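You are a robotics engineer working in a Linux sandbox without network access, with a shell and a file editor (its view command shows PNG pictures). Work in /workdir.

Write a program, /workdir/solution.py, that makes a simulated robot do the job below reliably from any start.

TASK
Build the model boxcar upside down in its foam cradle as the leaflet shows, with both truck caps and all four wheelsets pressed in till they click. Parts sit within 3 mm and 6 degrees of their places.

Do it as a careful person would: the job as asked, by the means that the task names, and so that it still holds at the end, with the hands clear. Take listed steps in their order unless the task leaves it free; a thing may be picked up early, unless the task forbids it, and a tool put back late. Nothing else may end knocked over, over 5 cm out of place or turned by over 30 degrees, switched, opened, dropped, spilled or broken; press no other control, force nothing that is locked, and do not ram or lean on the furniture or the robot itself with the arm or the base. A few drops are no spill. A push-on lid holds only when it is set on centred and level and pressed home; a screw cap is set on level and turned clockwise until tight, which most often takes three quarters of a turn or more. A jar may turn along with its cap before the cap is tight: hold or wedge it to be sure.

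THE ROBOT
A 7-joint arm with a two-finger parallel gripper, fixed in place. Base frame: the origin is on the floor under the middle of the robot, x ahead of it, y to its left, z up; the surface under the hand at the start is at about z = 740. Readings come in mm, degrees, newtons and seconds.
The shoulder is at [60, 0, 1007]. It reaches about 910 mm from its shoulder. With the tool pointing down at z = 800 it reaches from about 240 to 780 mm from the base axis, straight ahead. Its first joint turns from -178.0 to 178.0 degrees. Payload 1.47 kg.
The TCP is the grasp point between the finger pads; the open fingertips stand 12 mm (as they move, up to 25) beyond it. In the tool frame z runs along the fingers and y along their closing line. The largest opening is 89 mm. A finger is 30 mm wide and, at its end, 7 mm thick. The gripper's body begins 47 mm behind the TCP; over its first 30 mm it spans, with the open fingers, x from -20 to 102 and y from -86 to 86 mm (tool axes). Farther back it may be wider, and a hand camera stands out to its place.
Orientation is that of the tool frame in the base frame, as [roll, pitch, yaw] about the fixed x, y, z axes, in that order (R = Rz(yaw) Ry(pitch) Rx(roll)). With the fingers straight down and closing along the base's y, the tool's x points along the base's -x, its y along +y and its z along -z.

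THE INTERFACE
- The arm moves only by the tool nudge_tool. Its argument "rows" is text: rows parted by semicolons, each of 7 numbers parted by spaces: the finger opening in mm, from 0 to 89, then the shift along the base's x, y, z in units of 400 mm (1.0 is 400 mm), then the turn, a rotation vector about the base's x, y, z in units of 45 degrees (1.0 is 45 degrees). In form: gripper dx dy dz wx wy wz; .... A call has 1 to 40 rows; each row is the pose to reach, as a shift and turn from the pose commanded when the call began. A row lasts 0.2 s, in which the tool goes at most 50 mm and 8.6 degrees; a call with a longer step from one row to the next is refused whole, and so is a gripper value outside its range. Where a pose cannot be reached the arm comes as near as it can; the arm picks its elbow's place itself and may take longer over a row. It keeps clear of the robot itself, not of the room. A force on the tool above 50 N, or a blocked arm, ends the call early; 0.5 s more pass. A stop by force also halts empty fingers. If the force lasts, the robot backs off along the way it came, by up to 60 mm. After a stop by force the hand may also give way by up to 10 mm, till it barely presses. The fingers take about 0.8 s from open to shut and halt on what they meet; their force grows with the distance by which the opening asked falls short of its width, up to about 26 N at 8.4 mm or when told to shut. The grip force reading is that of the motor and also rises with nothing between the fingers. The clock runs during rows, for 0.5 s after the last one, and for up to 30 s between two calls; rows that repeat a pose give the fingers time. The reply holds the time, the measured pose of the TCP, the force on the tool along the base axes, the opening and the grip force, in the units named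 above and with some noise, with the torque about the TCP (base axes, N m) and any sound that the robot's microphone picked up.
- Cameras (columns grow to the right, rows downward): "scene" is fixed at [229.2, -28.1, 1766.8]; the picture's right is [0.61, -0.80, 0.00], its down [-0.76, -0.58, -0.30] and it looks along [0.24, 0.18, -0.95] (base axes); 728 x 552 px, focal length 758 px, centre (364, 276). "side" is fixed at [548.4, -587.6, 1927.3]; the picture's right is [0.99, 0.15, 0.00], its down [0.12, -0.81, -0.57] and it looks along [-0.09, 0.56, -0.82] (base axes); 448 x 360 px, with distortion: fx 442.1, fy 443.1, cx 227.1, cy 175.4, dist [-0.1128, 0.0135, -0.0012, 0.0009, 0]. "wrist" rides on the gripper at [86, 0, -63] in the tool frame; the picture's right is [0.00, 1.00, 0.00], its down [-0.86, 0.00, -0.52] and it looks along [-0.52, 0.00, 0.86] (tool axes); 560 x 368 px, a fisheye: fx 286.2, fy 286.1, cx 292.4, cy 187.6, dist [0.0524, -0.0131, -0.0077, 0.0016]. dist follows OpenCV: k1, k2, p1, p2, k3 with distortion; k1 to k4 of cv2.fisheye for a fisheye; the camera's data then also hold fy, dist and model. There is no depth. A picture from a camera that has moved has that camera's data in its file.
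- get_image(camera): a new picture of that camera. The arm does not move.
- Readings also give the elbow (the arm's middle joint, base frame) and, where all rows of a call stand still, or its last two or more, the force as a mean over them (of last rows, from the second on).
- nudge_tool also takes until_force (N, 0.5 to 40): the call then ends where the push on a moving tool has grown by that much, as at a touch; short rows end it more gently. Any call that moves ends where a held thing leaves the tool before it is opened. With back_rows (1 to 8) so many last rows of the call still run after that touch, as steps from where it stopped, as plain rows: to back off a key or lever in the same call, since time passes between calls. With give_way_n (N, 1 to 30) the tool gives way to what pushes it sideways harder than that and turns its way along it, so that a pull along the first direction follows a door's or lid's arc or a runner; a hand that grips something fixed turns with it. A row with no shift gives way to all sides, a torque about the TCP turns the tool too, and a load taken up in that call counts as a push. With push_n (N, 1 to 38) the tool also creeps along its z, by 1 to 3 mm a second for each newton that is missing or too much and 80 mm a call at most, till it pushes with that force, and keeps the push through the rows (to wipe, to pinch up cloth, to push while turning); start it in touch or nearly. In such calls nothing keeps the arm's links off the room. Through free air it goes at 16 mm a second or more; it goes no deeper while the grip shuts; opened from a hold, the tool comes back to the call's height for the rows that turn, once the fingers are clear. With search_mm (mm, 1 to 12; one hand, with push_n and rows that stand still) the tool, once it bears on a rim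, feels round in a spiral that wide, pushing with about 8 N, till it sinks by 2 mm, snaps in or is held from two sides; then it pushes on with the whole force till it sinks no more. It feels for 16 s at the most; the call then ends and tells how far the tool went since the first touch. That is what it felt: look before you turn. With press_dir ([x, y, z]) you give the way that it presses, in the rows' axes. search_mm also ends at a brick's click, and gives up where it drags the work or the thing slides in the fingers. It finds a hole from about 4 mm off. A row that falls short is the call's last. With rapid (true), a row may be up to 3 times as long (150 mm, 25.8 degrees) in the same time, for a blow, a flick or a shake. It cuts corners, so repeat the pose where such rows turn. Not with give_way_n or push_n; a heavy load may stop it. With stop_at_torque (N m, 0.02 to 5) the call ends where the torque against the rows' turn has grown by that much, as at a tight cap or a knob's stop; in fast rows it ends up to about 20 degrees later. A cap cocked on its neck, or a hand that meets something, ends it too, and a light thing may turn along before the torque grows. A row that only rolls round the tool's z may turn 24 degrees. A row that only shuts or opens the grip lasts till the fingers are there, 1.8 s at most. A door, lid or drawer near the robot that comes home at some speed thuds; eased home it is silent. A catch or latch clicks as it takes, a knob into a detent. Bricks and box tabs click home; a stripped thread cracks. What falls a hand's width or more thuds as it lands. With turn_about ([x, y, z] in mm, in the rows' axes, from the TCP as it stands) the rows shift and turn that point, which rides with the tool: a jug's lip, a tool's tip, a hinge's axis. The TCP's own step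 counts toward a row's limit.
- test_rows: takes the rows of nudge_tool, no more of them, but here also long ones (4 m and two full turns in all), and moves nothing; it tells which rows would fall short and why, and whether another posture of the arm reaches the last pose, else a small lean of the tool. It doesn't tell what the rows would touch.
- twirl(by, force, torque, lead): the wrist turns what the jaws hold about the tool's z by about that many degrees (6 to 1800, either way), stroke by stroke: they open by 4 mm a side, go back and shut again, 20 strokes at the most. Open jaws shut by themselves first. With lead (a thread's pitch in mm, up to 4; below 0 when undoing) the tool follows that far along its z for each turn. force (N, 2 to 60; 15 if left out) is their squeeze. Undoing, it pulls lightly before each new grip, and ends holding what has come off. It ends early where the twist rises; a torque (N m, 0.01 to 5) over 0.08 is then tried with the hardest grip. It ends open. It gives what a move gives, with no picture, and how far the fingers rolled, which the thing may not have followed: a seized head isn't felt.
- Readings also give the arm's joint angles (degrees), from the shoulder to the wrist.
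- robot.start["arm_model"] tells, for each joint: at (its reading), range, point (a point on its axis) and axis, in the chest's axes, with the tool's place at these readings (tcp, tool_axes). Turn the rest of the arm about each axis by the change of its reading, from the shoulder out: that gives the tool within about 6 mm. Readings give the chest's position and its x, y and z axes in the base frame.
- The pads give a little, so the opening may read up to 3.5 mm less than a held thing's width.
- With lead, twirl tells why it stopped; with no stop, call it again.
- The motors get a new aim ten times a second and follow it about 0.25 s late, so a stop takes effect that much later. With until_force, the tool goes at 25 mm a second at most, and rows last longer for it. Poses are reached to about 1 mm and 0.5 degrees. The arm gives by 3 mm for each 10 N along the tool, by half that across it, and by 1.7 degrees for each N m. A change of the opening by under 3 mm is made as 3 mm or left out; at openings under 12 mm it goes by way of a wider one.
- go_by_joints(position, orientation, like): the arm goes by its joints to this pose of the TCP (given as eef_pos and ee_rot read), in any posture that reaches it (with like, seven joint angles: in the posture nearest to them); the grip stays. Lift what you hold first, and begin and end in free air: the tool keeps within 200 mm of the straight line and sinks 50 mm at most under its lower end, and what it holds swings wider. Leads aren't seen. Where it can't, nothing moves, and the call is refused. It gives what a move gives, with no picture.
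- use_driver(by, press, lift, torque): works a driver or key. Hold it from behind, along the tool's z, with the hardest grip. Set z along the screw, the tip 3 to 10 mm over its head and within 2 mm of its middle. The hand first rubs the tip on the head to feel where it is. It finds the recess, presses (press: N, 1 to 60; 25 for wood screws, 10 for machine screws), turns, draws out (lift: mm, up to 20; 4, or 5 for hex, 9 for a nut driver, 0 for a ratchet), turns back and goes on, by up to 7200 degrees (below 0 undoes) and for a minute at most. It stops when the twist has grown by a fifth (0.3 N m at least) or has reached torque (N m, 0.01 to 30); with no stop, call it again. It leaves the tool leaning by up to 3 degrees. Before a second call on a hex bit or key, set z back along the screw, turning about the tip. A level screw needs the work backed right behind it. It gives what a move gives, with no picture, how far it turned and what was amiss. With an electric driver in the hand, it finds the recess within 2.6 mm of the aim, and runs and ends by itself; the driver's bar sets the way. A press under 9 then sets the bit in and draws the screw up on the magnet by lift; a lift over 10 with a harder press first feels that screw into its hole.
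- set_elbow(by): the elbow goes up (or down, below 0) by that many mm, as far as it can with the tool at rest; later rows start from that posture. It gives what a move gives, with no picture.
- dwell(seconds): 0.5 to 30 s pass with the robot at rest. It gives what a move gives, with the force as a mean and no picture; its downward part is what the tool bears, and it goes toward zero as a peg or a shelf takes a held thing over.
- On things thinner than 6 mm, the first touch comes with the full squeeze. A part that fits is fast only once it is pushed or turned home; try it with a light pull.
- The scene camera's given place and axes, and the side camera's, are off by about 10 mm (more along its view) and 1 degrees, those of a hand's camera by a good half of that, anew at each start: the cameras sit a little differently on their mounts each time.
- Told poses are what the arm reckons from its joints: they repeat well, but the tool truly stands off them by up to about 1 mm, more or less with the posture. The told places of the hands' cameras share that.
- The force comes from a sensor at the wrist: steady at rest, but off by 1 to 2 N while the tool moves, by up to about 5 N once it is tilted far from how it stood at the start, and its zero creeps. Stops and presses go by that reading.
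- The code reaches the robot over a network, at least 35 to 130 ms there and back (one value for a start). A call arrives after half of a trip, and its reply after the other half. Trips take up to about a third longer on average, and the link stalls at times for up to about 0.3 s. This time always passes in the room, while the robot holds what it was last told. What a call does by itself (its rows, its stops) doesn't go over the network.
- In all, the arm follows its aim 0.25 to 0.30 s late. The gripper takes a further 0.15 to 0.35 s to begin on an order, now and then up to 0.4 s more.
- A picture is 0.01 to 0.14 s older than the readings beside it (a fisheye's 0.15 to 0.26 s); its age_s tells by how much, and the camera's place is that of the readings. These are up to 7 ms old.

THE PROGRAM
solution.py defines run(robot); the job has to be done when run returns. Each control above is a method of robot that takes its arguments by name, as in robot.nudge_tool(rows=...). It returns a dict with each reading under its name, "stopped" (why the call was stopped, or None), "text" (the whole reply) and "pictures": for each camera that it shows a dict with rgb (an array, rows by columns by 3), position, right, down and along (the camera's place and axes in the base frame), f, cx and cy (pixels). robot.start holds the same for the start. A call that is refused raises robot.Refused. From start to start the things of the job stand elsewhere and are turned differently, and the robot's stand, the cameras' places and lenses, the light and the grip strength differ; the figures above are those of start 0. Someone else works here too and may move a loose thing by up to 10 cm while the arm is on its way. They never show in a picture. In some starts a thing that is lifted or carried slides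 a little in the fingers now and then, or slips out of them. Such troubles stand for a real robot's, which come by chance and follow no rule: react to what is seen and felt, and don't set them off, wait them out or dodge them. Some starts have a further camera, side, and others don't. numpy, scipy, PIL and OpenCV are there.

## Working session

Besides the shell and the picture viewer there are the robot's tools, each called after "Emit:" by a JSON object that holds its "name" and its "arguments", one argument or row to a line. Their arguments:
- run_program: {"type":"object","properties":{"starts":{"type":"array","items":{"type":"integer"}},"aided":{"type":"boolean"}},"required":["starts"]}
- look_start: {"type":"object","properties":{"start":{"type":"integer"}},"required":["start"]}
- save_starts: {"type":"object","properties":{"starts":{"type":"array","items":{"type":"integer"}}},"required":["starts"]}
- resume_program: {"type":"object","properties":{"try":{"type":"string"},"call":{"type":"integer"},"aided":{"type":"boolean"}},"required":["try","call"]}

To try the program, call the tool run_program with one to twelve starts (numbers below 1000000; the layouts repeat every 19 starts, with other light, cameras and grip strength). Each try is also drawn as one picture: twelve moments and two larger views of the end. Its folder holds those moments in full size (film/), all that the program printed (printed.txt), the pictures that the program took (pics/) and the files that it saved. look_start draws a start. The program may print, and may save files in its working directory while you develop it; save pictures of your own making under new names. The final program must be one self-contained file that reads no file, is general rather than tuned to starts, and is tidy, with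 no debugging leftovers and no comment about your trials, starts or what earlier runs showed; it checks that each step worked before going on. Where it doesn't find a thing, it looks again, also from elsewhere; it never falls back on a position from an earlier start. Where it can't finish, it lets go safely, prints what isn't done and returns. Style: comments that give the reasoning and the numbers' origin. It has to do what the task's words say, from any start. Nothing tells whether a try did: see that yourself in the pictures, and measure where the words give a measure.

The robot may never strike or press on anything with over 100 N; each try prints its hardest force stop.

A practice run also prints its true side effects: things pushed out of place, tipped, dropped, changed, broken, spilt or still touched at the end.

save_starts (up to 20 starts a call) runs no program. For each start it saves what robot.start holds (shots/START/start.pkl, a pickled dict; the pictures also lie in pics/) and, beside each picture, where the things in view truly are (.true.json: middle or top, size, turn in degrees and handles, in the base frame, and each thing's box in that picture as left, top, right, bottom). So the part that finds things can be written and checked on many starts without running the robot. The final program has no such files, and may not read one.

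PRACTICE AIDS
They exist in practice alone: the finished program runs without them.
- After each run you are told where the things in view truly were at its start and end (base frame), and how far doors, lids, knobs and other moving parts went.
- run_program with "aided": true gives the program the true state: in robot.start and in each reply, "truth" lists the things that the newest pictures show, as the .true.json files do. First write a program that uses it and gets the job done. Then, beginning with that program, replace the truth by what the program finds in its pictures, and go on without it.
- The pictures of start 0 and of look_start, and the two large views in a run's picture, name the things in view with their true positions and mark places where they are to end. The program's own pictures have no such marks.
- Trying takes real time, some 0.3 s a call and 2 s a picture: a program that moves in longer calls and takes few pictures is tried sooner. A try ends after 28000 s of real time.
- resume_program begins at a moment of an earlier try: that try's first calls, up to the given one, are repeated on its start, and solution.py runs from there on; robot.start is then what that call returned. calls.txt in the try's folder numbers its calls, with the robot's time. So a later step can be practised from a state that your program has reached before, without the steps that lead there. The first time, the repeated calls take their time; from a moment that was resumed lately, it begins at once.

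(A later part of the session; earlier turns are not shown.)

```bash
cd /workdir && grep -v -E "measure|^[0-9]+ off|down|shut" runs/033_start301/dev.txt | cut -c1-190 | head -120
```

```text
37 things [('truck f', 0.77), ('truck f', 0.7), ('coupler', 0.8), ('coupler', 0.75), ('wheelse', 0.53), ('steel w', 0.63), ('wheelse', 0.67), ('wheelse', 0.65), ('wheelse', 0.64), ('truck c'
40 approach steel weight w22 turn 0 tilt 0 slide 0 skew 0 moved [-1.2   0.05 -0.2  -0.   -0.   -0.06] agree 0.89 True
53 sunk steel weight 1.14
59 check steel weight slack [ 0.02  0.15  0.15 -0.05] body 0.93 truck [] [-0.21  0.47  1.63  0.59  0.55  0.1 ] 0.89
63 approach underframe w30 turn 180 tilt 0 slide 0 skew 0 moved [ 1.37 -0.39 -0.41  0.    0.   -0.05] agree 0.82 True
76 sunk underframe -0.87
82 check underframe slack [-0.06  0.09  0.02 -0.06] body 0.94 truck [] [ 0.16  0.12 -0.98  0.43  0.18 -0.17] 0.84
87 approach coupler w12 turn 180 tilt 0 slide 0 skew 0 moved [ 1.03 -0.38  0.02 -0.   -0.    0.02] agree 0.92 True
107 sunk coupler at the left end 1.94
113 check coupler at the left end slack [ 0.5   0.38 -0.25 -0.06] body 0.92 truck [] [ 0.25 -0.07  0.44  0.1   1.   -0.1 ] 0.89
117 approach coupler w12 turn 180 tilt -24 slide 0 skew 30 moved [ 1.88  1.19 -0.12 -0.   -0.    0.32] agree 0.86 True
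117 no way coupler
120 search coupler [-346.06   57.74] [0.83]
124 approach coupler w12 turn 180 tilt -24 slide 0 skew 30 moved [ 1.79  1.28 -0.09 -0.   -0.    0.36] agree 0.85 True
124 no way coupler
127 search coupler [-345.76   58.08] [0.82]
131 approach coupler w12 turn 180 tilt -24 slide 0 skew 30 moved [ 1.75  1.16 -0.12 -0.   -0.    0.43] agree 0.85 True
131 no way coupler
134 search coupler [-345.16   57.73] [0.85]
138 approach coupler w12 turn 180 tilt -24 slide 0 skew 30 moved [ 1.46  1.14 -0.1  -0.   -0.    0.45] agree 0.85 True
149 search coupler [-346.32   57.68] [0.83]
159 examine coupler [-325.  113.    5.] -> [-325.  113.    6.] flat 0 [0.59, 0.56] 0.83
163 approach coupler w54.5 turn 270 tilt 0 slide 0 skew 0 moved [ 0.79  1.66 -1.52 -0.    0.    0.21] agree 0.91 True
179 approach coupler w12 turn 180 tilt 0 slide 0 skew 0 moved [ 0.4  -0.98 -0.21 -0.    0.   -0.23] agree 0.87 True
201 sunk coupler at the right end 1.56
207 check coupler at the right end slack [-0.68  0.2  -0.05 -0.05] body 0.82 truck [] [ 0.55 -0.2   0.77 -0.28  1.27  0.43] 0.88
211 approach truck frame w48 turn 0 tilt 0 slide 0 skew 0 moved [-0.3  -0.3  -0.35  0.   -0.   -0.  ] agree 0.81 True
224 sunk truck frame at the left end 11.13
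231 sunk truck frame at the left end 11.57
232 search 0.57
238 check truck frame at the left end slack [ 1.19 -0.64 -0.15 -0.2 ] body 0.81 truck [] [ 0.32  0.52 -0.26  0.32 -0.32  0.08] 0.81
242 approach truck frame w4 turn 0 tilt 43 slide 5 skew -30 moved [ 0.43  0.07 -0.1  -0.    0.   -0.11] agree 0.88 True
259 approach truck frame w48 turn 0 tilt 0 slide 0 skew 0 moved [-10.03   2.14  -0.35  -0.     0.   150.06] agree 0.79 True
262 approach truck frame w48 turn 0 tilt 0 slide 0 skew 0 moved [  -0.25    0.52   -0.11    0.      0.   -179.99] agree 0.81 True
279 sunk truck frame at the right end 0.74
285 check truck frame at the right end slack [ 0.94  0.59 -0.03 -0.19] body 0.87 truck [] [ 0.03  0.36  0.   -0.09 -0.77  0.24] 0.8
289 approach truck cap w14 turn 90 tilt 0 slide 0 skew 0 moved [-0.16 -0.11 -0.07 -0.   -0.   -8.46] agree 0.62 True
302 sunk truck cap at the left end 0.31
308 check truck cap at the left end slack [ 0.67 -0.39 -0.01 -0.16] body 0.81 truck [(0.2, 0.79)] [0.08 0.29 1.89 0.12 0.25 0.  ] 0.92
314 press truck cap at the left end 1.9 9.5 ['snap'] 0.5
320 approach truck cap w14 turn 285 tilt 0 slide 0 skew 0 moved [ 0.14  0.8  -0.08  0.    0.   -1.43] agree 0.81 True
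333 sunk truck cap at the right end 0.6
339 check truck cap at the right end slack [ 0.85  0.77  0.06 -0.17] body 0.89 truck [(0.3, 0.82)] [ 0.44  0.04  1.26  0.07  0.24 -0.  ] 0.93
345 press truck cap at the right end 1.9 9.5 ['snap'] 0.5
350 final slack [ 0.8  -0.58 -0.06 -0.16] body 0.79 truck [(0.3, 0.79)]
354 approach wheelset w37.4 turn 0 tilt 0 slide 0 skew 0 moved [-1.7  -0.08 -1.05  2.93  0.01  0.95] agree 0.64 True
367 sunk wheelset at the left end 0.81
373 check wheelset at the left end slack [ 1.18 -0.75 -0.02 -0.13] body 0.83 truck [(0.4, 0.72)] [ 0.11 -0.28  1.65  1.15  0.   -0.11] 0.65
382 press wheelset at the left end -0.2 14.0 ['snap'] -2.1
387 final slack [ 0.75 -0.84 -0.05 -0.18] body 0.72 truck [(0.1, 0.75)]
391 approach wheelset w37.4 turn 180 tilt -12 slide 0 skew 0 moved [ 1.84  0.79 -0.08  0.02 -0.   -0.4 ] agree 0.7 True
411 sunk wheelset at the left end -0.08
417 check wheelset at the left end slack [ 0.79 -0.85 -0.   -0.14] body 0.78 truck [(-0.1, 0.79)] [-0.06  0.11  0.53  0.77 -0.   -0.33] 0.64
427 press wheelset at the left end -0.1 15.5 ['snap'] -1.9
432 final slack [ 0.6   1.21 -0.04 -0.06] body 0.90 truck [(0.3, 0.78)]
436 approach wheelset w37.4 turn 0 tilt 12 slide 0 skew 0 moved [-0.85  0.79 -0.18 -0.19  0.    0.55] agree 0.65 True
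452 sunk wheelset at the right end -0.23
458 check wheelset at the right end slack [ 0.81  1.17 -0.03 -0.21] body 0.83 truck [(-0.5, 0.71)] [ 0.06 -1.03  1.05  1.23  0.01 -0.28] 0.45
467 press wheelset at the right end -0.2 14.0 ['snap'] -2.0
472 final slack [ 0.76  1.2   0.03 -0.04] body 0.91 truck [(-0.4, 0.7)]
476 approach wheelset w21 turn 270 tilt 12 slide 0 skew 0 moved [-0.45  1.01 -2.64  2.18  0.02 -0.01] agree 0.73 True
490 examine wheelset [ 389. -111.    6.] -> [ 390. -110.   11.] flat 0 [0.08, 0.06] 0.64
494 search wheelset [ 388.49 -109.98] [0.62]
497 approach wheelset w21 turn 270 tilt 12 slide 0 skew 0 moved [ 1.17  1.24 -3.22  1.11  0.02  0.25] agree 0.76 True
511 examine wheelset [ 389. -111.    6.] -> [ 390. -110.   11.] flat 0 [0.05, 0.03] 0.63
514 search wheelset [ 387.86 -109.31] [0.63]
517 approach wheelset w37.4 turn 180 tilt 12 slide 0 skew 0 moved [ 1.66 -0.5  -1.05  4.28  0.07 -0.04] agree 0.66 True
520 approach wheelset w21 turn 270 tilt 12 slide 0 skew 0 moved [-1.21  1.74 -1.58  0.02 -0.01 -0.11] agree 0.75 True
534 examine wheelset [ 389. -111.    7.] -> [ 390. -110.   10.] flat 0 [0.07, 0.07] 0.66
537 search wheelset [ 388.26 -109.93] [0.65]
540 approach wheelset w37.4 turn 180 tilt 12 slide 0 skew 0 moved [ 1.62 -0.24  0.42  4.09  0.12  0.05] agree 0.66 True
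543 approach wheelset w21 turn 270 tilt 12 slide 0 skew 0 moved [-0.76  1.8  -1.88 -2.56 -0.02 -0.64] agree 0.73 True
557 examine wheelset [ 389. -111.    7.] -> [ 390. -110.   11.] flat 0 [0.08, 0.08] 0.64
561 search wheelset [ 388.4  -109.57] [0.64]
564 approach wheelset w21 turn 270 tilt 12 slide 0 skew 0 moved [ 0.54  1.49 -2.33  3.53 -0.06 -0.67] agree 0.72 True
578 examine wheelset [ 389. -111.    7.] -> [ 390. -110.   11.] flat 0 [0.07, 0.03] 0.65
581 search wheelset [ 388.03 -109.55] [0.61]
585 approach wheelset w37.4 turn 180 tilt 12 slide 0 skew 0 moved [ 1.29 -0.86 -0.52  1.29 -0.02 -0.33] agree 0.63 True
588 approach wheelset w21 turn 270 tilt 12 slide 0 skew 0 moved [-0.75  2.21 -2.46  1.99 -0.03  0.52] agree 0.7 True
602 examine wheelset [ 389. -111.    6.] -> [ 390. -110.   10.] flat 0 [0.1, 0.03] 0.65
606 search wheelset [ 388.07 -108.96] [0.61]
609 approach wheelset w21 turn 270 tilt 12 slide 0 skew 0 moved [ 0.4   1.42 -3.46  1.96 -0.02  0.49] agree 0.74 True
623 examine wheelset [ 389. -111.    6.] -> [ 390. -110.   11.] flat 0 [0.06, 0.06] 0.63
626 search wheelset [ 388.41 -109.78] [0.62]
629 approach wheelset w21 turn 270 tilt 12 slide 0 skew 0 moved [ 0.67  0.92 -1.84  2.1  -0.04 -0.46] agree 0.73 True
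644 examine wheelset [ 389. -111.    7.] -> [ 390. -110.   11.] flat 0 [0.09, 0.07] 0.66
647 search wheelset [ 388.54 -109.57] [0.62]
650 approach wheelset w21 turn 270 tilt 12 slide 0 skew 0 moved [ 0.86  1.17 -2.84  1.31 -0.01  0.31] agree 0.72 True
665 examine wheelset [ 389. -111.    7.] -> [ 390. -110.   11.] flat 0 [0.08, 0.06] 0.65
668 search wheelset [ 388.06 -108.85] [0.62]
671 approach wheelset w37.4 turn 180 tilt 12 slide 0 skew 0 moved [ 1.47 -0.61 -0.26  4.02  0.14  0.08] agree 0.66 True
674 approach wheelset w21 turn 270 tilt 12 slide 0 skew 0 moved [-1.09  1.65 -2.25 -0.07 -0.01 -0.25] agree 0.73 True
689 examine wheelset [ 389. -111.    7.] -> [ 390. -110.   11.] flat 0 [0.1, 0.05] 0.65
692 search wheelset [ 388.48 -109.34] [0.61]
695 approach wheelset w21 turn 270 tilt 12 slide 0 skew 0 moved [ 0.79  1.4  -3.39  2.33 -0.03  0.28] agree 0.74 True
710 examine wheelset [ 389. -111.    6.] -> [ 390. -110.   11.] flat 0 [0.04, 0.01] 0.63
714 search wheelset [ 388.43 -109.45] [0.59]
717 approach wheelset w21 turn 270 tilt 12 slide 0 skew 0 moved [ 0.45  0.89 -2.69  2.61 -0.02 -0.89] agree 0.74 True
732 approach wheelset w37.4 turn 180 tilt 0 slide 0 skew 0 moved [-3.73 -2.65 -2.41 -0.19  0.   -1.38] agree 0.62 True
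745 sunk wheelset at the right end -0.3
751 check wheelset at the right end slack [-0.25  1.14 -0.08 -0.1 ] body 0.85 truck [(-0.4, 0.73)] [ 0.02  0.38  0.18  0.65  0.   -0.38] 0.65
761 press wheelset at the right end 0.1 15.5 ['snap'] -1.8
766 final slack [ 1.16 -0.78  0.04 -0.22] body 0.76 truck [(-1.0, 0.72)]
769 final slack [ 0.47  1.03 -0.13 -0.04] body 0.85 truck [(2.1, 0.75)]
774 square 0.0 48.0
779 final slack [ 0.09  0.84 -0.2  -0.12] body 0.84 truck [(0.3, 0.75)]
```

```bash
cd /workdir && for s in 305 308 302; do grep -E "press cap|press truck cap|sunk truck cap|sunk cap" runs/033_start$s/dev.txt | cut -c1-160; echo; done; cat t_cap.py | head -30
```

```text
290 sunk truck cap at the left end -0.25
302 press truck cap at the left end 1.8 9.5 ['snap'] 0.5
334 sunk truck cap at the right end -0.37
345 press truck cap at the right end 1.9 8.0 ['snap'] 1.7

254 sunk truck cap at the left end -0.27
266 press truck cap at the left end 2.0 9.5 ['snap'] 0.7
284 sunk truck cap at the right end 0.29
295 press truck cap at the right end 2.1 8.0 ['snap'] 1.9

231 sunk truck cap at the left end -0.07
244 press truck cap at the left end 1.9 11.0 ['snap'] 0.4
262 sunk truck cap at the right end 0.35
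274 press truck cap at the right end 1.7 9.5 ['snap'] 0.3

from dev import *
import pickle,glob
for run in sorted(glob.glob('runs/024_start*')):
    L=pickle.load(open(run+'/log.pkl','rb'))
    if 'body' not in L['note']: continue
    F=L['note']['body']@flat(z=-BODY_HEIGHT)
    for line in open(run+'/dev.txt'):
        if ' sunk truck cap' in line:
            c=int(line.split()[0]); out=[]
            for k in (c-1,c,c+1,c+2):
                n,kw,r=L['log'][k-1]
                if 'eef_pos' in r: out.append('%s z%.1f F%s w%.1f %s'%(k,apply(inv(F),r['eef_pos'])[2],np.round(np.array(r['contact_force'])@F[:3,:3],1).tolist(),r['width'],r.get('heard') or ''))
            print(run[14:],line.split()[6],line.split()[-1],' | '.join(out))
```

```bash
cd /workdir && awk '$1>=113 && $1<=180' runs/033_start301/dev.txt | cut -c1-170; echo; awk '$1>=472 && $1<=520' runs/033_start301/dev.txt | cut -c1-170; awk '$1>=714 && $1<=735' runs/033_start301/dev.txt | cut -c1-170; cat t_log.py
```

```text
113 check coupler at the left end slack [ 0.5   0.38 -0.25 -0.06] body 0.92 truck [] [ 0.25 -0.07  0.44  0.1   1.   -0.1 ] 0.89
117 approach coupler w12 turn 180 tilt -24 slide 0 skew 30 moved [ 1.88  1.19 -0.12 -0.   -0.    0.32] agree 0.86 True
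117 no way coupler
120 search coupler [-346.06   57.74] [0.83]
124 approach coupler w12 turn 180 tilt -24 slide 0 skew 30 moved [ 1.79  1.28 -0.09 -0.   -0.    0.36] agree 0.85 True
124 no way coupler
127 search coupler [-345.76   58.08] [0.82]
131 approach coupler w12 turn 180 tilt -24 slide 0 skew 30 moved [ 1.75  1.16 -0.12 -0.   -0.    0.43] agree 0.85 True
131 no way coupler
134 search coupler [-345.16   57.73] [0.85]
138 approach coupler w12 turn 180 tilt -24 slide 0 skew 30 moved [ 1.46  1.14 -0.1  -0.   -0.    0.45] agree 0.85 True
141 down True -1.07
143 shut 0.0 12
149 search coupler [-346.32   57.68] [0.83]
159 examine coupler [-325.  113.    5.] -> [-325.  113.    6.] flat 0 [0.59, 0.56] 0.83
163 approach coupler w54.5 turn 270 tilt 0 slide 0 skew 0 moved [ 0.79  1.66 -1.52 -0.    0.    0.21] agree 0.91 True
166 down True -1.95
168 shut 54.3 54.5
173 set down [-300.    121.     22.58] lean 0 -> 0 True 0.6 54.3
179 approach coupler w12 turn 180 tilt 0 slide 0 skew 0 moved [ 0.4  -0.98 -0.21 -0.    0.   -0.23] agree 0.87 True

472 final slack [ 0.76  1.2   0.03 -0.04] body 0.91 truck [(-0.4, 0.7)]
476 approach wheelset w21 turn 270 tilt 12 slide 0 skew 0 moved [-0.45  1.01 -2.64  2.18  0.02 -0.01] agree 0.73 True
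479 down True 3.26
490 examine wheelset [ 389. -111.    6.] -> [ 390. -110.   11.] flat 0 [0.08, 0.06] 0.64
494 search wheelset [ 388.49 -109.98] [0.62]
497 approach wheelset w21 turn 270 tilt 12 slide 0 skew 0 moved [ 1.17  1.24 -3.22  1.11  0.02  0.25] agree 0.76 True
500 down True 3.1
511 examine wheelset [ 389. -111.    6.] -> [ 390. -110.   11.] flat 0 [0.05, 0.03] 0.63
514 search wheelset [ 387.86 -109.31] [0.63]
517 approach wheelset w37.4 turn 180 tilt 12 slide 0 skew 0 moved [ 1.66 -0.5  -1.05  4.28  0.07 -0.04] agree 0.66 True
520 approach wheelset w21 turn 270 tilt 12 slide 0 skew 0 moved [-1.21  1.74 -1.58  0.02 -0.01 -0.11] agree 0.75 True
714 search wheelset [ 388.43 -109.45] [0.59]
717 approach wheelset w21 turn 270 tilt 12 slide 0 skew 0 moved [ 0.45  0.89 -2.69  2.61 -0.02 -0.89] agree 0.74 True
720 down True 2.48
722 shut 20.9 21
726 set down [199.54 -37.11  28.25] lean 12 -> 0 True 0.3 20.9
732 approach wheelset w37.4 turn 180 tilt 0 slide 0 skew 0 moved [-3.73 -2.65 -2.41 -0.19  0.   -1.38] agree 0.62 True
735 down False -0.28
from dev import *
import pickle
L=pickle.load(open(sys.argv[1]+'/log.pkl','rb')); F=L['note']['body']@flat(z=-BODY_HEIGHT)
for i in eval(sys.argv[2]):
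    n,kw,r=L['log'][i-1]
    if n in('test_rows',): 
        print(i,n,r['text'][:110].replace('\n',' ')); continue
    if n=='get_image': print(i,n); continue
    T=pose(r['eef_pos'],Rotation.from_euler('xyz',r['ee_rot'],degrees=True).as_matrix()); P=Posture(T)
    print(i,n[:5],{k:(v if k!='rows' else v.count(';')+1) for k,v in kw.items()},'at',apply(inv(F),T[:3,3]).round(),'tilt %.0f'%np.degrees(np.arccos(-T[2,2])),'w',r['width'],'F',np.round(r['contact_force']),'el',apply(inv(F),np.array(r['elbow'])).round(),'J',np.round(r['joint angles']).astype(int).tolist(),(r['stopped'] or '')[:90],r.get('heard') or '')
```

```bash
cd /workdir && cat src/i_grasp.py
```

```text
# ---------------------------------------------------------------- choosing a grasp

HOVER = 45.0  # the last picture of a part is taken from this far back along the fingers


class Grasp:
    """A way to take a part that stands upright: the tool's pose in the part's frame, with the jaws shut on it.

    The tilt, about the closing line, gains reach and keeps the wrist from walls. The slide runs
    along the pads. With a skew, the pads meet the part at an angle. A part is fitted only from a
    square and upright grasp; the others serve to bring it to where there is room for that.
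    """

    def __init__(self, kind, grip, turn, tilt, slide, skew):
        self.kind, self.grip, self.width, self.skew = kind, grip, grip.width, skew
        self.dev = (grip.width, turn, tilt, slide, skew)
        axes, tip_to_tcp = downward(turn + skew) @ spin("y", tilt), flat(z=-tip_length(grip.width))
        first = grip is kind.grips[0]
        self.rolls = first and kind is WHEELSET  # a tilt about the axle leaves the hold as it is
        self.fits = first and not skew and abs(slide) < 10 and (self.rolls or not tilt)
        if self.rolls:
            in_tips = flat(slide, 0, -grip.point[2]) @ tip_to_tcp
            self.in_part = pose(turn=axes) @ in_tips
            self.in_hand = inv(pose(turn=downward(turn)) @ in_tips)
            self.depth = grip.top - grip.point[2]
        else:
            # The lower corner of a tilted fingertip, 15 mm from its middle, has to stay off the floor.
            t = np.radians(tilt)
            height = max(grip.point[2], grip.floor + 15 * abs(np.sin(t)))
            self.in_part = flat(*grip.point[:2], height, turn + skew) @ flat(slide, yaw=-turn - skew)
            self.in_part = self.in_part @ pose(turn=axes) @ tip_to_tcp
            self.in_hand = inv(self.in_part) @ flat(yaw=turn * (kind is CAP))  # x runs along the pads
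            self.depth = grip.top - height + slide * np.tan(t) if abs(slide) < 15 * np.cos(t) - 1.5 else 0
        self.thin = self.depth < 4.5 and grip.floor < 1 and not self.rolls
        # The pads' edges meet skewed faces sooner.
        s = np.radians(abs(skew))
        self.span = (grip.width + 30 * np.sin(s)) / np.cos(s)
        self.cost = (abs(tilt) * (0.3 if self.rolls else 1) + slide**2 / 6 + 2 * abs(skew)
                     + (0 if self.fits else 100 + 8 * max(0, 5 - self.depth)))

    def __str__(self): return 'w%g turn %d tilt %d slide %d skew %d' % self.dev

    def passes(self):
        """Whether the fingers get past the rest of the part."""
        fingers = placed(self.in_part, finger_blocks(self.span + 6))
        return self.rolls or not self.skew or clearance(fingers, blocks_of(self.kind.shape)) > 1

    def suits(self, tool, obstacles):
        return self.passes

    def tool(self, T):
        """The tool's pose for a part at T. Only a grip on both wheels follows a wheelset's lean."""
        if not self.rolls:
            T = flat(*apply(T, self.grip.point * [1, 1, 0]), yaw_of(T)) @ flat(*self.grip.point * [-1, -1, 0])
        return T @ self.in_part

    def releases(self):
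        """Ways to set the part down at the origin: the tool's pose, and the part's once it is let go."""
        lying = flat(*-self.kind.middle[:2], -self.kind.low[2])
        yield lying @ self.in_part, lying


@functools.lru_cache(None)
def grasps_of(kind):
    tilts, skews = (0, 12, -12, 24, -24, 34, 43, 50), (0,) if kind is CAP else (0, 15, -15, 30, -30, 45, -45)
    ways = list(itertools.product(tilts, (0, 5, -5, 9, -9, 12, -12), skews))
    options = [Grasp(kind, grip, turn, *how) for grip in kind.grips for turn in grip.turns
               for how in (ways[:1] if grip.exact else ways)]
    # Beyond 30 degrees of skew, only a thin wall is sure to swing in line with the pads.
    sound = [grasp for grasp in options if grasp.depth > 2.4 and (abs(grasp.skew) < 45 or grasp.width < 10)]
    return sorted(sound, key=lambda grasp: grasp.cost)


def extent(blocks, directions):
    """How far the blocks reach along each of the directions."""
    along = directions @ np.swapaxes(blocks, 1, 2)
    return (along[..., 0] + abs(along[..., 1:]).sum(-1)).max(0)


class Pinch:
    """A way to take a part that lies askew, so as to set it down more nearly upright. It serves as a grasp."""

    fits = thin = False
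    # The hand may let go with any of these tilts and rolls.
    TILTS, ROLLS = np.meshgrid(np.arange(-63.0, 71, 7), np.arange(-42.0, 43, 7))
    AXES = downward(0) @ spin("xy", np.c_[ROLLS.ravel(), TILTS.ravel()])

    def __init__(self, kind, in_part, width, cost):
        self.kind, self.in_part, self.in_hand, self.width, self.span = kind, in_part, inv(in_part), width, width
        downs = -self.AXES[:, 2]
        self.rests = kind.rest(downs @ self.in_hand[:3, :3])
        # The lowest point of the part, of the opened fingers or of the hand comes down to the table.
        self.heights = np.max([(downs @ apply(self.in_hand, kind.shape.corners).T).max(1),
                               extent(finger_blocks(round(width) + 12), downs) + 1, extent(Posture.HAND, downs) + 8], axis=0)
        falls = self.heights - downs @ apply(self.in_hand, kind.hull[0])
        falls -= (self.rests @ (kind.shape.corners - kind.hull[0]).T).max(1)
        leans = np.degrees(np.arccos(np.clip((-self.rests @ kind.rolls[:, :3, 2].T).max(1), -1, 1)))
        # A way counts as its worst neighbour does, since the part's pose is known to a few degrees only.
        leans = cv2.dilate(leans.reshape(self.TILTS.shape), np.ones((3, 3)))
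        self.costs = (1.5 * leans + 0.4 * abs(self.TILTS) + 0.6 * abs(self.ROLLS)).ravel() + 1.5 * falls
        self.cost = cost + self.costs.min()

    def __str__(self): return 'pinch w%.0f %s cost %.0f rel %.0f' % (self.width, self.dev, self.cost, self.costs.min())

    def suits(self, tool, obstacles):
        """Whether the jaws shut on nothing but the part."""
        return clearance(placed(tool, finger_blocks(round(self.width))), obstacles) > -0.5

    def tool(self, T):
        return T @ self.in_part

    def releases(self):
        for k in np.argsort(self.costs)[[0, 1, 3, 7, 15, 31, 63, 127]]:
            tool = pose(self.heights[k] * UP, self.AXES[k])
            held = tool @ self.in_hand
            corners = apply(held, self.kind.shape.corners)
            fallen = tipping(held[:3, :3] @ self.rests[k], -UP, corners[corners[:, 2].argmin()]) @ held
            middle = apply(fallen, self.kind.middle) * [1, 1, 0]
            yield shifted(tool, -middle), shifted(fallen, -middle - apply(fallen, self.kind.shape.corners)[:, 2].min() * UP)


def bite(points, centre):
    """For a part's points as seen from the fingertips: (width, its middle, cost) of the hold, or None.

    The width has to be the same with the pads 1.5 mm off, and they have to bear on opposite patches.
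    """
    inner, outer = (points[(abs(points[:, 0]) < 15 + slack) & (points[:, 2] < slack)] for slack in (-1.5, 1.5))
    if len(inner) < 8 or np.ptp(outer[:, 1]) > min(np.ptp(inner[:, 1]) + 0.5, 75) or outer[:, 2].min() < -55:
        return None
    across = inner[:, 1]
    patches = inner[across < across.min() + 0.3, ::2], inner[across > across.max() - 0.3, ::2]
    low, high = np.maximum(*(patch.min(0) for patch in patches)), np.minimum(*(patch.max(0) for patch in patches))
    if (high - low).min() < -0.5 or norm(high - low) < 0.8:
        return None
    cost = 3 * max(0, 8 - norm(high - low)) + 4 * max(0, 5 + low[1]) + 0.3 * norm((low + high) / 2 - centre[::2])
    return np.ptp(across), (across.min() + across.max()) / 2, cost


def pinches(thing, level):
    """The pinches across each of a part's axes that is within 40 degrees of level, the best first."""
    kind, T, options = thing.kind, thing.T, []
    lines = T[:3, :3].T
    if kind in (CAP, WHEELSET):
        axis = lines[2 if kind is CAP else 1]
        lines = [axis, *Rotation.from_rotvec(np.outer(range(0, 180, 30), axis), degrees=True).apply(unit(cross(axis, UP + 1e-3)))]
    for line, way, tilt in itertools.product(lines, SIDES, (0, 18, -18, 33, -33, 48, 62)):
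        if abs(line[2]) > np.sin(np.radians(40)):
            continue
        along = unit(line * line[2] - UP)
        axes = np.c_[cross(way * line, along), way * line, along] @ spin("y", tilt)
        points, centre = apply(T, kind.skin) @ axes, apply(T, kind.hull[0]) @ axes
        low, high = points.min(0), points.max(0)
        for x in np.arange(low[0] - 10, high[0] + 10, max(3, (high - low)[0] / 20)):
            strip = points[abs(points[:, 0] - x) < 17]
            for z in strip[:, 2].min() + np.array([3.5, 5, 7, 10, 14, 20]):
                hold = bite(strip - (x, 0, z), centre - (x, 0, z))
                if hold:
                    width, y, cost = hold
                    tips = pose(axes @ (x, y, z), axes)
                    if tips[2, 3] - abs(axes[2, :2]) @ (15, width / 2 + 13) > level + 0.3:
                        cost += 0.4 * abs(tilt) + 40 * abs(line[2])
                        options.append(Pinch(kind, inv(T) @ tips @ flat(z=-tip_length(width)), width, cost))
                        options[-1].dev = 'tilt %d incline %.0f' % (tilt, np.degrees(np.arcsin(line[2])))
    return sorted(options, key=lambda pinch: pinch.cost)


def room_for(tool, opening, obstacles):
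    """The least gap around the hand on its way in and up, or -inf where the arm can't do that."""
    way = [tool @ flat(z=-back) for back in (0, HOVER / 2, HOVER)] + [shifted(tool, 30 * UP)]
    moving = []
    for posture in map(Posture, way):
        if opening > 89 or not posture.sound or abs(posture.wind) > 168:
            return -np.inf
        moving.append(posture.blocks(opening))
    return clearance(np.vstack(moving), obstacles)


def ranked_grasps(thing, bench, wound=0.0, dearest=np.inf, without=()):
    """The few best grasps that have room, as (cost, grasp, opening). The last joint should be near wound."""
    obstacles, options = bench.blocks(without=[thing, *without]), []
    for grasp in pinches(thing, bench.level) if thing.askew else grasps_of(thing.kind):
        if grasp.cost > (options[3][0] if len(options) > 3 else dearest):
            break
        tool = grasp.tool(thing.T)
        for play in (12, 6):
            room = room_for(tool, grasp.span + play, obstacles)
            if room > 0.5 and grasp.suits(tool, obstacles):
                wind = Posture(tool).wind
                cost = (grasp.cost + 8 * max(0, 3.3 - room) + 12 - play
                        + 0.02 * abs(wind - wound) + 2 * max(0, abs(wind) - 145))
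                options = sorted(options + [(cost, grasp, grasp.span + play)], key=lambda option: option[0])
            if not -5 < room < 3:
                break
    return options[:4]


def drags(thing, bench):
    """Ways to pull a part to open ground with the shut fingertips on its top: (tool, shift), the best first."""
    kind, obstacles = thing.kind, bench.blocks(without=[thing])
    beside, pulls = obstacles[1:], []  # all but the table
    snug = min(1.0, clearance(thing.blocks(), beside) - 0.5)
    for heading, length in itertools.product(range(0, 360, 15), (30, 50, 75)):
        shift = length * spin("z", heading)[:, 0]
        way = [Thing(kind, shifted(thing.T, t * shift)) for t in np.linspace(0.1, 1, 10)]
        gap = least((clearance(there.blocks(), beside, 70) for there in way), snug)
        if gap is not None and bench.over_table(way[-1].middle(), 25):
            reach = norm((way[-1].middle() - SHOULDER)[:2])
            pulls.append((clearance(way[-1].blocks(), beside, 70) - 0.3 * length - max(0, reach - 620), shift))
    tops = [middle + t * max(halves[:2], key=norm) + halves[2] for middle, *halves in blocks_of(kind.shape)
            for t in (0, -0.7, 0.7) if (middle + halves[2])[2] > kind.high[2] - 0.1]
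    if thing.askew:
        tops = [kind.skin[apply(thing.T, kind.skin)[:, 2].argmax()]]
    # The fingertips bear with their middle, near one end, or tilted and with their lower edge.
    for holds in (((0, 0), (12, 14), (-12, -14)), ((0, 12), (0, -12)), ((24, 14), (34, 14), (48, 14))):
        for _, shift in sorted(pulls, key=lambda pull: -pull[0])[:12]:
            for (tilt, slide), top, heading in itertools.product(holds, tops, range(0, 360, 20)):
                tool = pose(apply(thing.T, top), downward(heading) @ spin("y", tilt)) @ flat(slide, 0, -tip_length(0))
                if least((room_for(shifted(tool, t * shift), 0, obstacles) for t in (0, 1, 0.5)), 2):
                    yield tool, shift
                    break
```

```bash
cd /workdir && cat src/h_find.py
```

```text
# ---------------------------------------------------------------- finding things

def ramp(values, low, high):
    return np.clip((values - low) / (high - low), 0, 1)


def grid_of(xs, ys):
    return np.dstack(np.broadcast_arrays(xs[None, :], ys[:, None], 0.0))


def plan_view(view, image, points):
    """A picture's values at a grid of points, and which of them the picture shows."""
    local = apply(inv(view.camera()), points)
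    uv = view.project(local).astype(np.float32)
    shown = view.framed(uv) & (unit(local)[..., 2] > 0.4)
    return cv2.remap(image, uv, None, cv2.INTER_LINEAR), shown


def redness(view):
    """0 on the table, the cradle and paper, 1 on the body's paint, whatever the colour cast."""
    r, g = view.rgb[..., 0] + 10, view.rgb[..., 1] + 10
    excess = (r - g) / (r + g)
    return ramp(excess - np.median(excess), 0.08, 0.25).astype(np.float32)


def red_oblong(views, height):
    """Where the views agree best on a red patch of the body's size at this height: (pose, score)."""
    xs, ys, step = np.arange(-300, 900, 4.0), np.arange(-900, 900, 4.0), 4.0
    points = grid_of(xs, ys) + height * UP
    red = sum(np.multiply(*plan_view(view, redness(view), points)) for view in views)
    around = grid_of(*[np.arange(-38, 39) * step] * 2)
    best = (None, -np.inf)
    for yaw in range(-90, 90, 5):
        x, y, _ = np.moveaxis(abs(around @ spin("z", yaw)), -1, 0)
        inside = (x < 114) & (y < 28)
        rim = (x < 134) & (y < 48) & ~inside
        scores = cv2.filter2D(red, -1, inside / inside.sum() - rim / rim.sum(), borderType=cv2.BORDER_CONSTANT)
        if scores.max() > best[1]:
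            best = (pose(points.reshape(-1, 3)[scores.argmax()], spin("z", yaw)), scores.max())
    return best


def body_in(view, near):
    """The body's pose as this one view has it, or None. It is first fitted to the red alone."""
    T, score = red_oblong([view], near[2, 3])
    if score < 0.4 or norm(T[:3, 3] - near[:3, 3]) > 90:
        return None
    T = T @ flat(yaw=180 * round(wrap(yaw_of(near) - yaw_of(T)) / 180))
    guess = Guess(T, [30, 30, 12, 0.6, 0.6, 10])
    in_red = copy.copy(view)
    in_red.tones = 60 * redness(view)[..., None]
    fit([Sighting(in_red, BODY, guess)], [guess], (24, 16, 10, 6, 4))
    sighting = Sighting(view, BODY, guess)
    fit([sighting], [guess], (3, 2, 1.5))
    return guess.T if sighting.agreement() > 0.5 else None


def calibrate(found, mount, near):
    """Fits the camera's mount and the body's pose, at its height, to (view, body in the camera's frame)s."""
    body = Guess(near, [30, 30, 0.001, 0.001, 0.001, 10])
    for view, seen in found:
        # Each view starts where it matches. Its slack is then drawn in to what the arm may be off by.
        view.slack = Guess(np.eye(4), [0.4, 0.4, 0.4, 0.05, 0.05, 0.05])
        view.slack.T = inv(view.tool) @ body.T @ inv(seen) @ inv(mount.T)
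    sightings = [Sighting(view, BODY, body) for view, _ in found]
    fit(sightings, [body, mount] + [view.slack for view, _ in found], (2, 2, 2, 1.5, 1.5))
    return body.T, min(s.agreement() for s in sightings)


def hidden(points, eye, blocks):
    """Which points have one of the blocks between themselves and the eye."""
    result = np.zeros(points.shape[:-1], bool)
    for middle, *halves in blocks:
        to_block = np.linalg.inv(halves).astype(np.float32)
        start = (eye - middle).astype(np.float32) @ to_block
        run = (points - eye).astype(np.float32) @ to_block + 1e-9
        t0, t1 = (-1 - start) / run, (1 - start) / run
        result |= np.maximum(np.minimum(t0, t1).max(-1), 0) < np.minimum(np.maximum(t0, t1).min(-1), 1)
    return result


def fingers_in(view):
    return placed(view.tool, [bounds(s) for s in finger_screen(round(view.opening)).blanks])


def line_score(view, points, along):
    """How well each point lies on an edge of the picture that runs in its direction: 0 to 1."""
    tensor, shown = plan_view(view, view.tensor, points)
    normals = unit(view.pixels(points + along) - view.pixels(points))[..., ::-1] * [1, -1]
    return shown * sharpness(tensor, normals, 2) ** 6


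SWELL = np.array([[1.0], [1.015], [1.07], [1.05]])  # takes in the cradle's dark rim


def find_leaflet(views, bench):
    """The leaflet's foot, and whether it has no rival. At each of its lower corners three straight edges meet."""
    corners, merits, cradle = [], [], placed(bench.frame, CRADLE * SWELL)
    for side in SIDES:
        spots = grid_of(side * np.arange(60, 360, 2.0), np.arange(42, 130, 2.0)).reshape(-1, 3)
        scores = 1.0
        for way, length in (((-side, 0, 0), 70), ((0, 1, 0), 110), (LEAFLET_LEAN[:3, 2], 150)):
            points = apply(bench.frame, spots[:, None] + np.outer(np.linspace(4, length, 16), way))
            scores *= 0.1 + sum(line_score(view, points, bench.frame[:3, :3] @ way)
                                * ~hidden(points + UP, view.camera()[:3, 3], cradle) for view in views).mean(1)
        best = np.argsort(scores)[-500:]
        corners.append(spots[best])
        merits.append(scores[best])
    spans = corners[1][None] - corners[0][:, None]
    pairs = np.outer(*merits) * (abs(norm(spans) - LEAFLET_WIDTH) < 3)
    left, right = np.unravel_index(pairs.argmax(), pairs.shape)
    rival = pairs[norm(corners[0] - corners[0][left]) > 15].max()
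    middle, (x, y, _) = (corners[0][left] + corners[1][right]) / 2, spans[left, right]
    return bench.frame @ flat(*middle, np.degrees(np.arctan2(y, x))), pairs.max() > 2 * rival


class Plan:
    """A picture laid flat on the table, as maps of how it differs from the bare table's colour."""

    STEP, HEIGHT = 1.5, 6.0

    def __init__(self, view, bench):
        self.view, self.yaw, eye = view, yaw_of(bench.frame), view.camera()[:3, 3]
        x, y, z = apply(inv(bench.frame), eye)
        xs, ys = (np.arange(max(low - 12, at - 1.3 * z), min(high + 12, at + 1.3 * z), self.STEP)
                  for at, low, high in zip((x, y), TABLE_LOW, TABLE_HIGH))
        self.points = apply(bench.frame, grid_of(xs, ys) + self.HEIGHT * UP)
        logs, shown = plan_view(view, np.log(cv2.GaussianBlur(view.rgb, (0, 0), 0.7) + 6), self.points)
        shown &= unit(eye - self.points)[..., 2] > 0.6
        shown[shown] = ~hidden(self.points[shown], eye, fingers_in(view))
        self.framed = shown.copy()
        fixed = np.vstack([placed(bench.frame, np.vstack([CRADLE * SWELL, FURNITURE[2:]])), bench.leaflet_blocks()])
        shown[shown] = ~hidden(self.points[shown], eye, fixed)
        self.shown, self.open = shown, shown.copy()
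        # The table's edge and the cradle's rim are dark lines like an axle, so no part is sought on them.
        self.inner = bench.over_table(self.points, 6) & (abs(apply(inv(bench.frame), self.points)[..., :2]) > (132, 47)).any(-1)
        r, g, b = np.moveaxis(logs, -1, 0)
        tints = np.dstack([g, r - g, b - (r + g) / 2])
        # The table's own colour: first its median, then a local mean over what is near that median.
        table = shown & bench.over_table(self.points, 3)
        usual = np.median(tints[table], axis=0) if table.any() else np.zeros(3)
        bare = (table & (abs(tints - usual) < (0.8, 0.05, 0.06)).all(-1)).astype(np.float32)[..., None]
        sums = cv2.GaussianBlur(np.dstack([tints * bare, bare]), (0, 0), 8)
        self.tints = tints - (sums[..., :3] + 0.01 * usual) / (sums[..., 3:] + 0.01)
        light, red, blue = np.moveaxis(self.tints, -1, 0)
        grey, dark = ramp(blue, 0.05, 0.12), ramp(-light, 0.2, 0.7)
        self.maps = {UNDERFRAME: grey * dark, TRUCK: grey * ramp(-light, 0.1, 0.4),
                     WEIGHT: ramp(blue, 0.03, 0.09) * ramp(light, -0.9, -0.5), CAP: ramp(blue, 0.02, 0.08) * ramp(light, -0.25, 0.05),
                     COUPLER: ramp(red, 0.17, 0.3) * ramp(-light, 0.1, 0.3), WHEELSET: dark * ramp(-red, -0.25, -0.15),
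                     HOLDER: ramp(-blue, 0.08, 0.15) * ramp(light, -0.6, -0.3)}

    def shows(self, points, steepness):
        """Which spots of the table are in the picture, seen from at least so steeply above (a sine)."""
        corner = self.points[0, 0]
        j, i, _ = np.moveaxis(np.round((points - corner) @ spin("z", self.yaw) / self.STEP).astype(int), -1, 0)
        inside = (i >= 0) & (i < self.shown.shape[0]) & (j >= 0) & (j < self.shown.shape[1])
        steep = unit(self.view.camera()[:3, 3] - points)[..., 2] > steepness
        return inside & steep & self.shown[i * inside, j * inside]

    def worth(self, thing):
        """How far this picture is to be trusted on a thing: all of it in view, from above and near."""
        ray = self.view.camera()[:3, 3] - thing.middle()
        whole = self.shows(apply(thing.T, thing.kind.shape.corners), 0).mean()
        return whole * unit(ray)[2] ** 0.5 * (200 / max(norm(ray), 200)) ** 0.3

    def strike_out(self, thing):
        """Takes a thing that has been recognised out of the maps."""
        blocks, eye = thing.blocks(), self.view.camera()[:3, 3]
        blocks[:, 1:] += 2 * unit(blocks[:, 1:])
        near = norm(self.points - thing.middle()) < norm(thing.kind.high - thing.kind.low)
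        self.open[near] &= ~hidden(2 * self.points[near] - eye, eye, blocks)  # sight lines run on to the table

    def seeds(self, kind):
        """Poses where the kind's outline from above matches its map best, with scores up to 1."""
        values = (self.maps[kind] * self.open).astype(np.float32)
        yaws = np.arange(0, kind.period or 1, 4 if kind in (UNDERFRAME, HOLDER) else 10)
        scores = np.array([cv2.filter2D(values, -1, stencil(kind, yaw), borderType=cv2.BORDER_CONSTANT)
                           for yaw in yaws])
        best = scores.max(0) * self.inner
        for _ in range(2 * kind.count + 2):
            at = np.unravel_index(best.argmax(), best.shape)
            if best[at] < 0.25:
                return
            yaw = self.yaw + yaws[scores[:, at[0], at[1]].argmax()]
            yield flat(*self.points[at] - self.HEIGHT * UP, yaw) @ flat(-kind.middle[0], 0, -kind.low[2]), best[at]
            best[norm(self.points - self.points[at]) < 14] = 0


@functools.lru_cache(None)
def stencil(kind, yaw):
    """Weights that add up what lies within a part's outline from above and take off its rim."""
    reach = int(norm((kind.high - kind.middle)[:2]) / Plan.STEP) + 5
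    points = grid_of(*[np.arange(-reach, reach + 1) * Plan.STEP] * 2) @ spin("z", yaw) + kind.middle - 50 * UP
    # A wheelset's bright wheels may be of any shade, so only its axle counts.
    solids = kind.shape.solids
    inside, whole = (np.any([s.hides(points.reshape(-1, 3), 1e5 * UP) for s in some], axis=0).reshape(points.shape[:2])
                     for some in (solids[:1] if kind is WHEELSET else solids, solids))
    near, far = (cv2.dilate(mask.astype(np.uint8), cv2.getStructuringElement(cv2.MORPH_ELLIPSE, (n, n))) > 0
                 for mask, n in ((whole, 3), (inside, 9)))
    rim = far & ~near
    return (inside / inside.sum() - rim / rim.sum()).astype(np.float32)


@functools.lru_cache(None)
def moves_within(x, y, turn):
    return [flat(dx, dy, 0, yaw) for dx in np.arange(-x, x + 1) for dy in np.arange(-y, y + 1)
            for yaw in np.unique(np.linspace(-turn, turn, 5))]


def settle(view, kind, T):
    """Fits a part that lies on the table, from about this pose: (pose, agreement of its outline)."""
    # A wheelset may lie with one wheel up on its wooden holder.
    spread = [4, 4, 1.5, 5, 0.01, 10] if kind is WHEELSET else [4, 4, 0.3, 0.01, 0.01, 10]
    sighting, size = Sighting(view, kind.shape, Guess(T, spread)), kind.high - kind.low
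    sighting.hunt(moves_within(max(7, size[0] // 14), 6, min(kind.period, 360 / norm(size) * 1.2)))
    return sighting.guess.T, sighting.agreement()


def fit_in_hand(view, kind, planned):
    """The sighting of a held part. The pads set its middle, roll and heading; along them it may have slid."""
    small, reach = kind in (CAP, WHEELSET), max(8, kind.high[0] // 4)
    guess = Guess(planned, [4, 0.4, 0.3 if small else 1, 0.3, 0.3 if small else 1, 2 if kind is COUPLER else 0.3])
    sighting = Sighting(view, kind.shape, guess, held=True)
    sighting.hunt([flat(x, 0, -z) for x in np.arange(-reach, reach + 0.1, 0.5) for z in range(0, 1 if small else 9, 2)], 4)
    # The picture doesn't tell how far away a small part is. A grasp is right to within 2 mm along
    # the pads, so a part that seems further off than that has slid up or down instead.
    along = (inv(planned) @ guess.T)[0, 3]
    if small and abs(along) > 2.5:
        eye = apply(inv(guess.T), view.mount.T[:3, 3])
        guess.T = guess.prior = guess.T @ pose(eye * -along / eye[0])
    return sighting


def spot(plan, bench):
    """The loose things that one picture shows."""
    view, things = plan.view, []
    for kind in KINDS:
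        for T, match in plan.seeds(kind):
            # A coupler's two ends look much alike from afar.
            ends = [T, T @ flat(2 * kind.middle[0], yaw=180)] if kind is COUPLER else [T]
            T, agreement = max((settle(view, kind, end) for end in ends), key=lambda result: result[1])
            thing = Thing(kind, T, agreement * min(1.0, match / 0.6))
            if thing.score > 0.45 and bench.over_table(thing.middle(), -5):
                sure = thing.score > 0.65
                thing.score *= plan.worth(thing)
                if sure and kind is not HOLDER:
                    plan.strike_out(thing)
                if thing.score > 0.25:
                    things.append(thing)
    return things


def notice(view, bench):
    """Brings what is known of the loose things up to date with a picture."""
    plan = Plan(view, bench)
    new = spot(plan, bench)
    bench.unseen[plan.shows(bench.cells, 0.75)] = 0
    old = [t for t in bench.things if not (t.fitted or t.askew)]
    for thing in old[:]:
        twins = [t for t in new if t.kind is thing.kind and norm(t.middle() - thing.middle()) < 12]
        twin = max(twins, key=lambda t: t.score, default=None)
        if twin:
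            new.remove(twin)
            if twin.score > 0.8 * thing.score:
                thing.T, thing.score = twin.T, twin.score
        elif plan.shows(apply(thing.T, thing.kind.shape.corners), 0.75).all():
            if settle(view, thing.kind, thing.T)[1] < 0.6 or thing.score < 0.5:
                old.remove(thing)
    kept = [t for t in bench.things if t.askew]
    for thing in sorted(old + new, key=lambda t: (-t.score * t.kind.bulk() ** 0.15)):
        if not any(thing.overlaps(other) for other in kept):
            kept.append(thing)
    bench.things = [t for t in bench.things if t.fitted] + kept
    return plan
```

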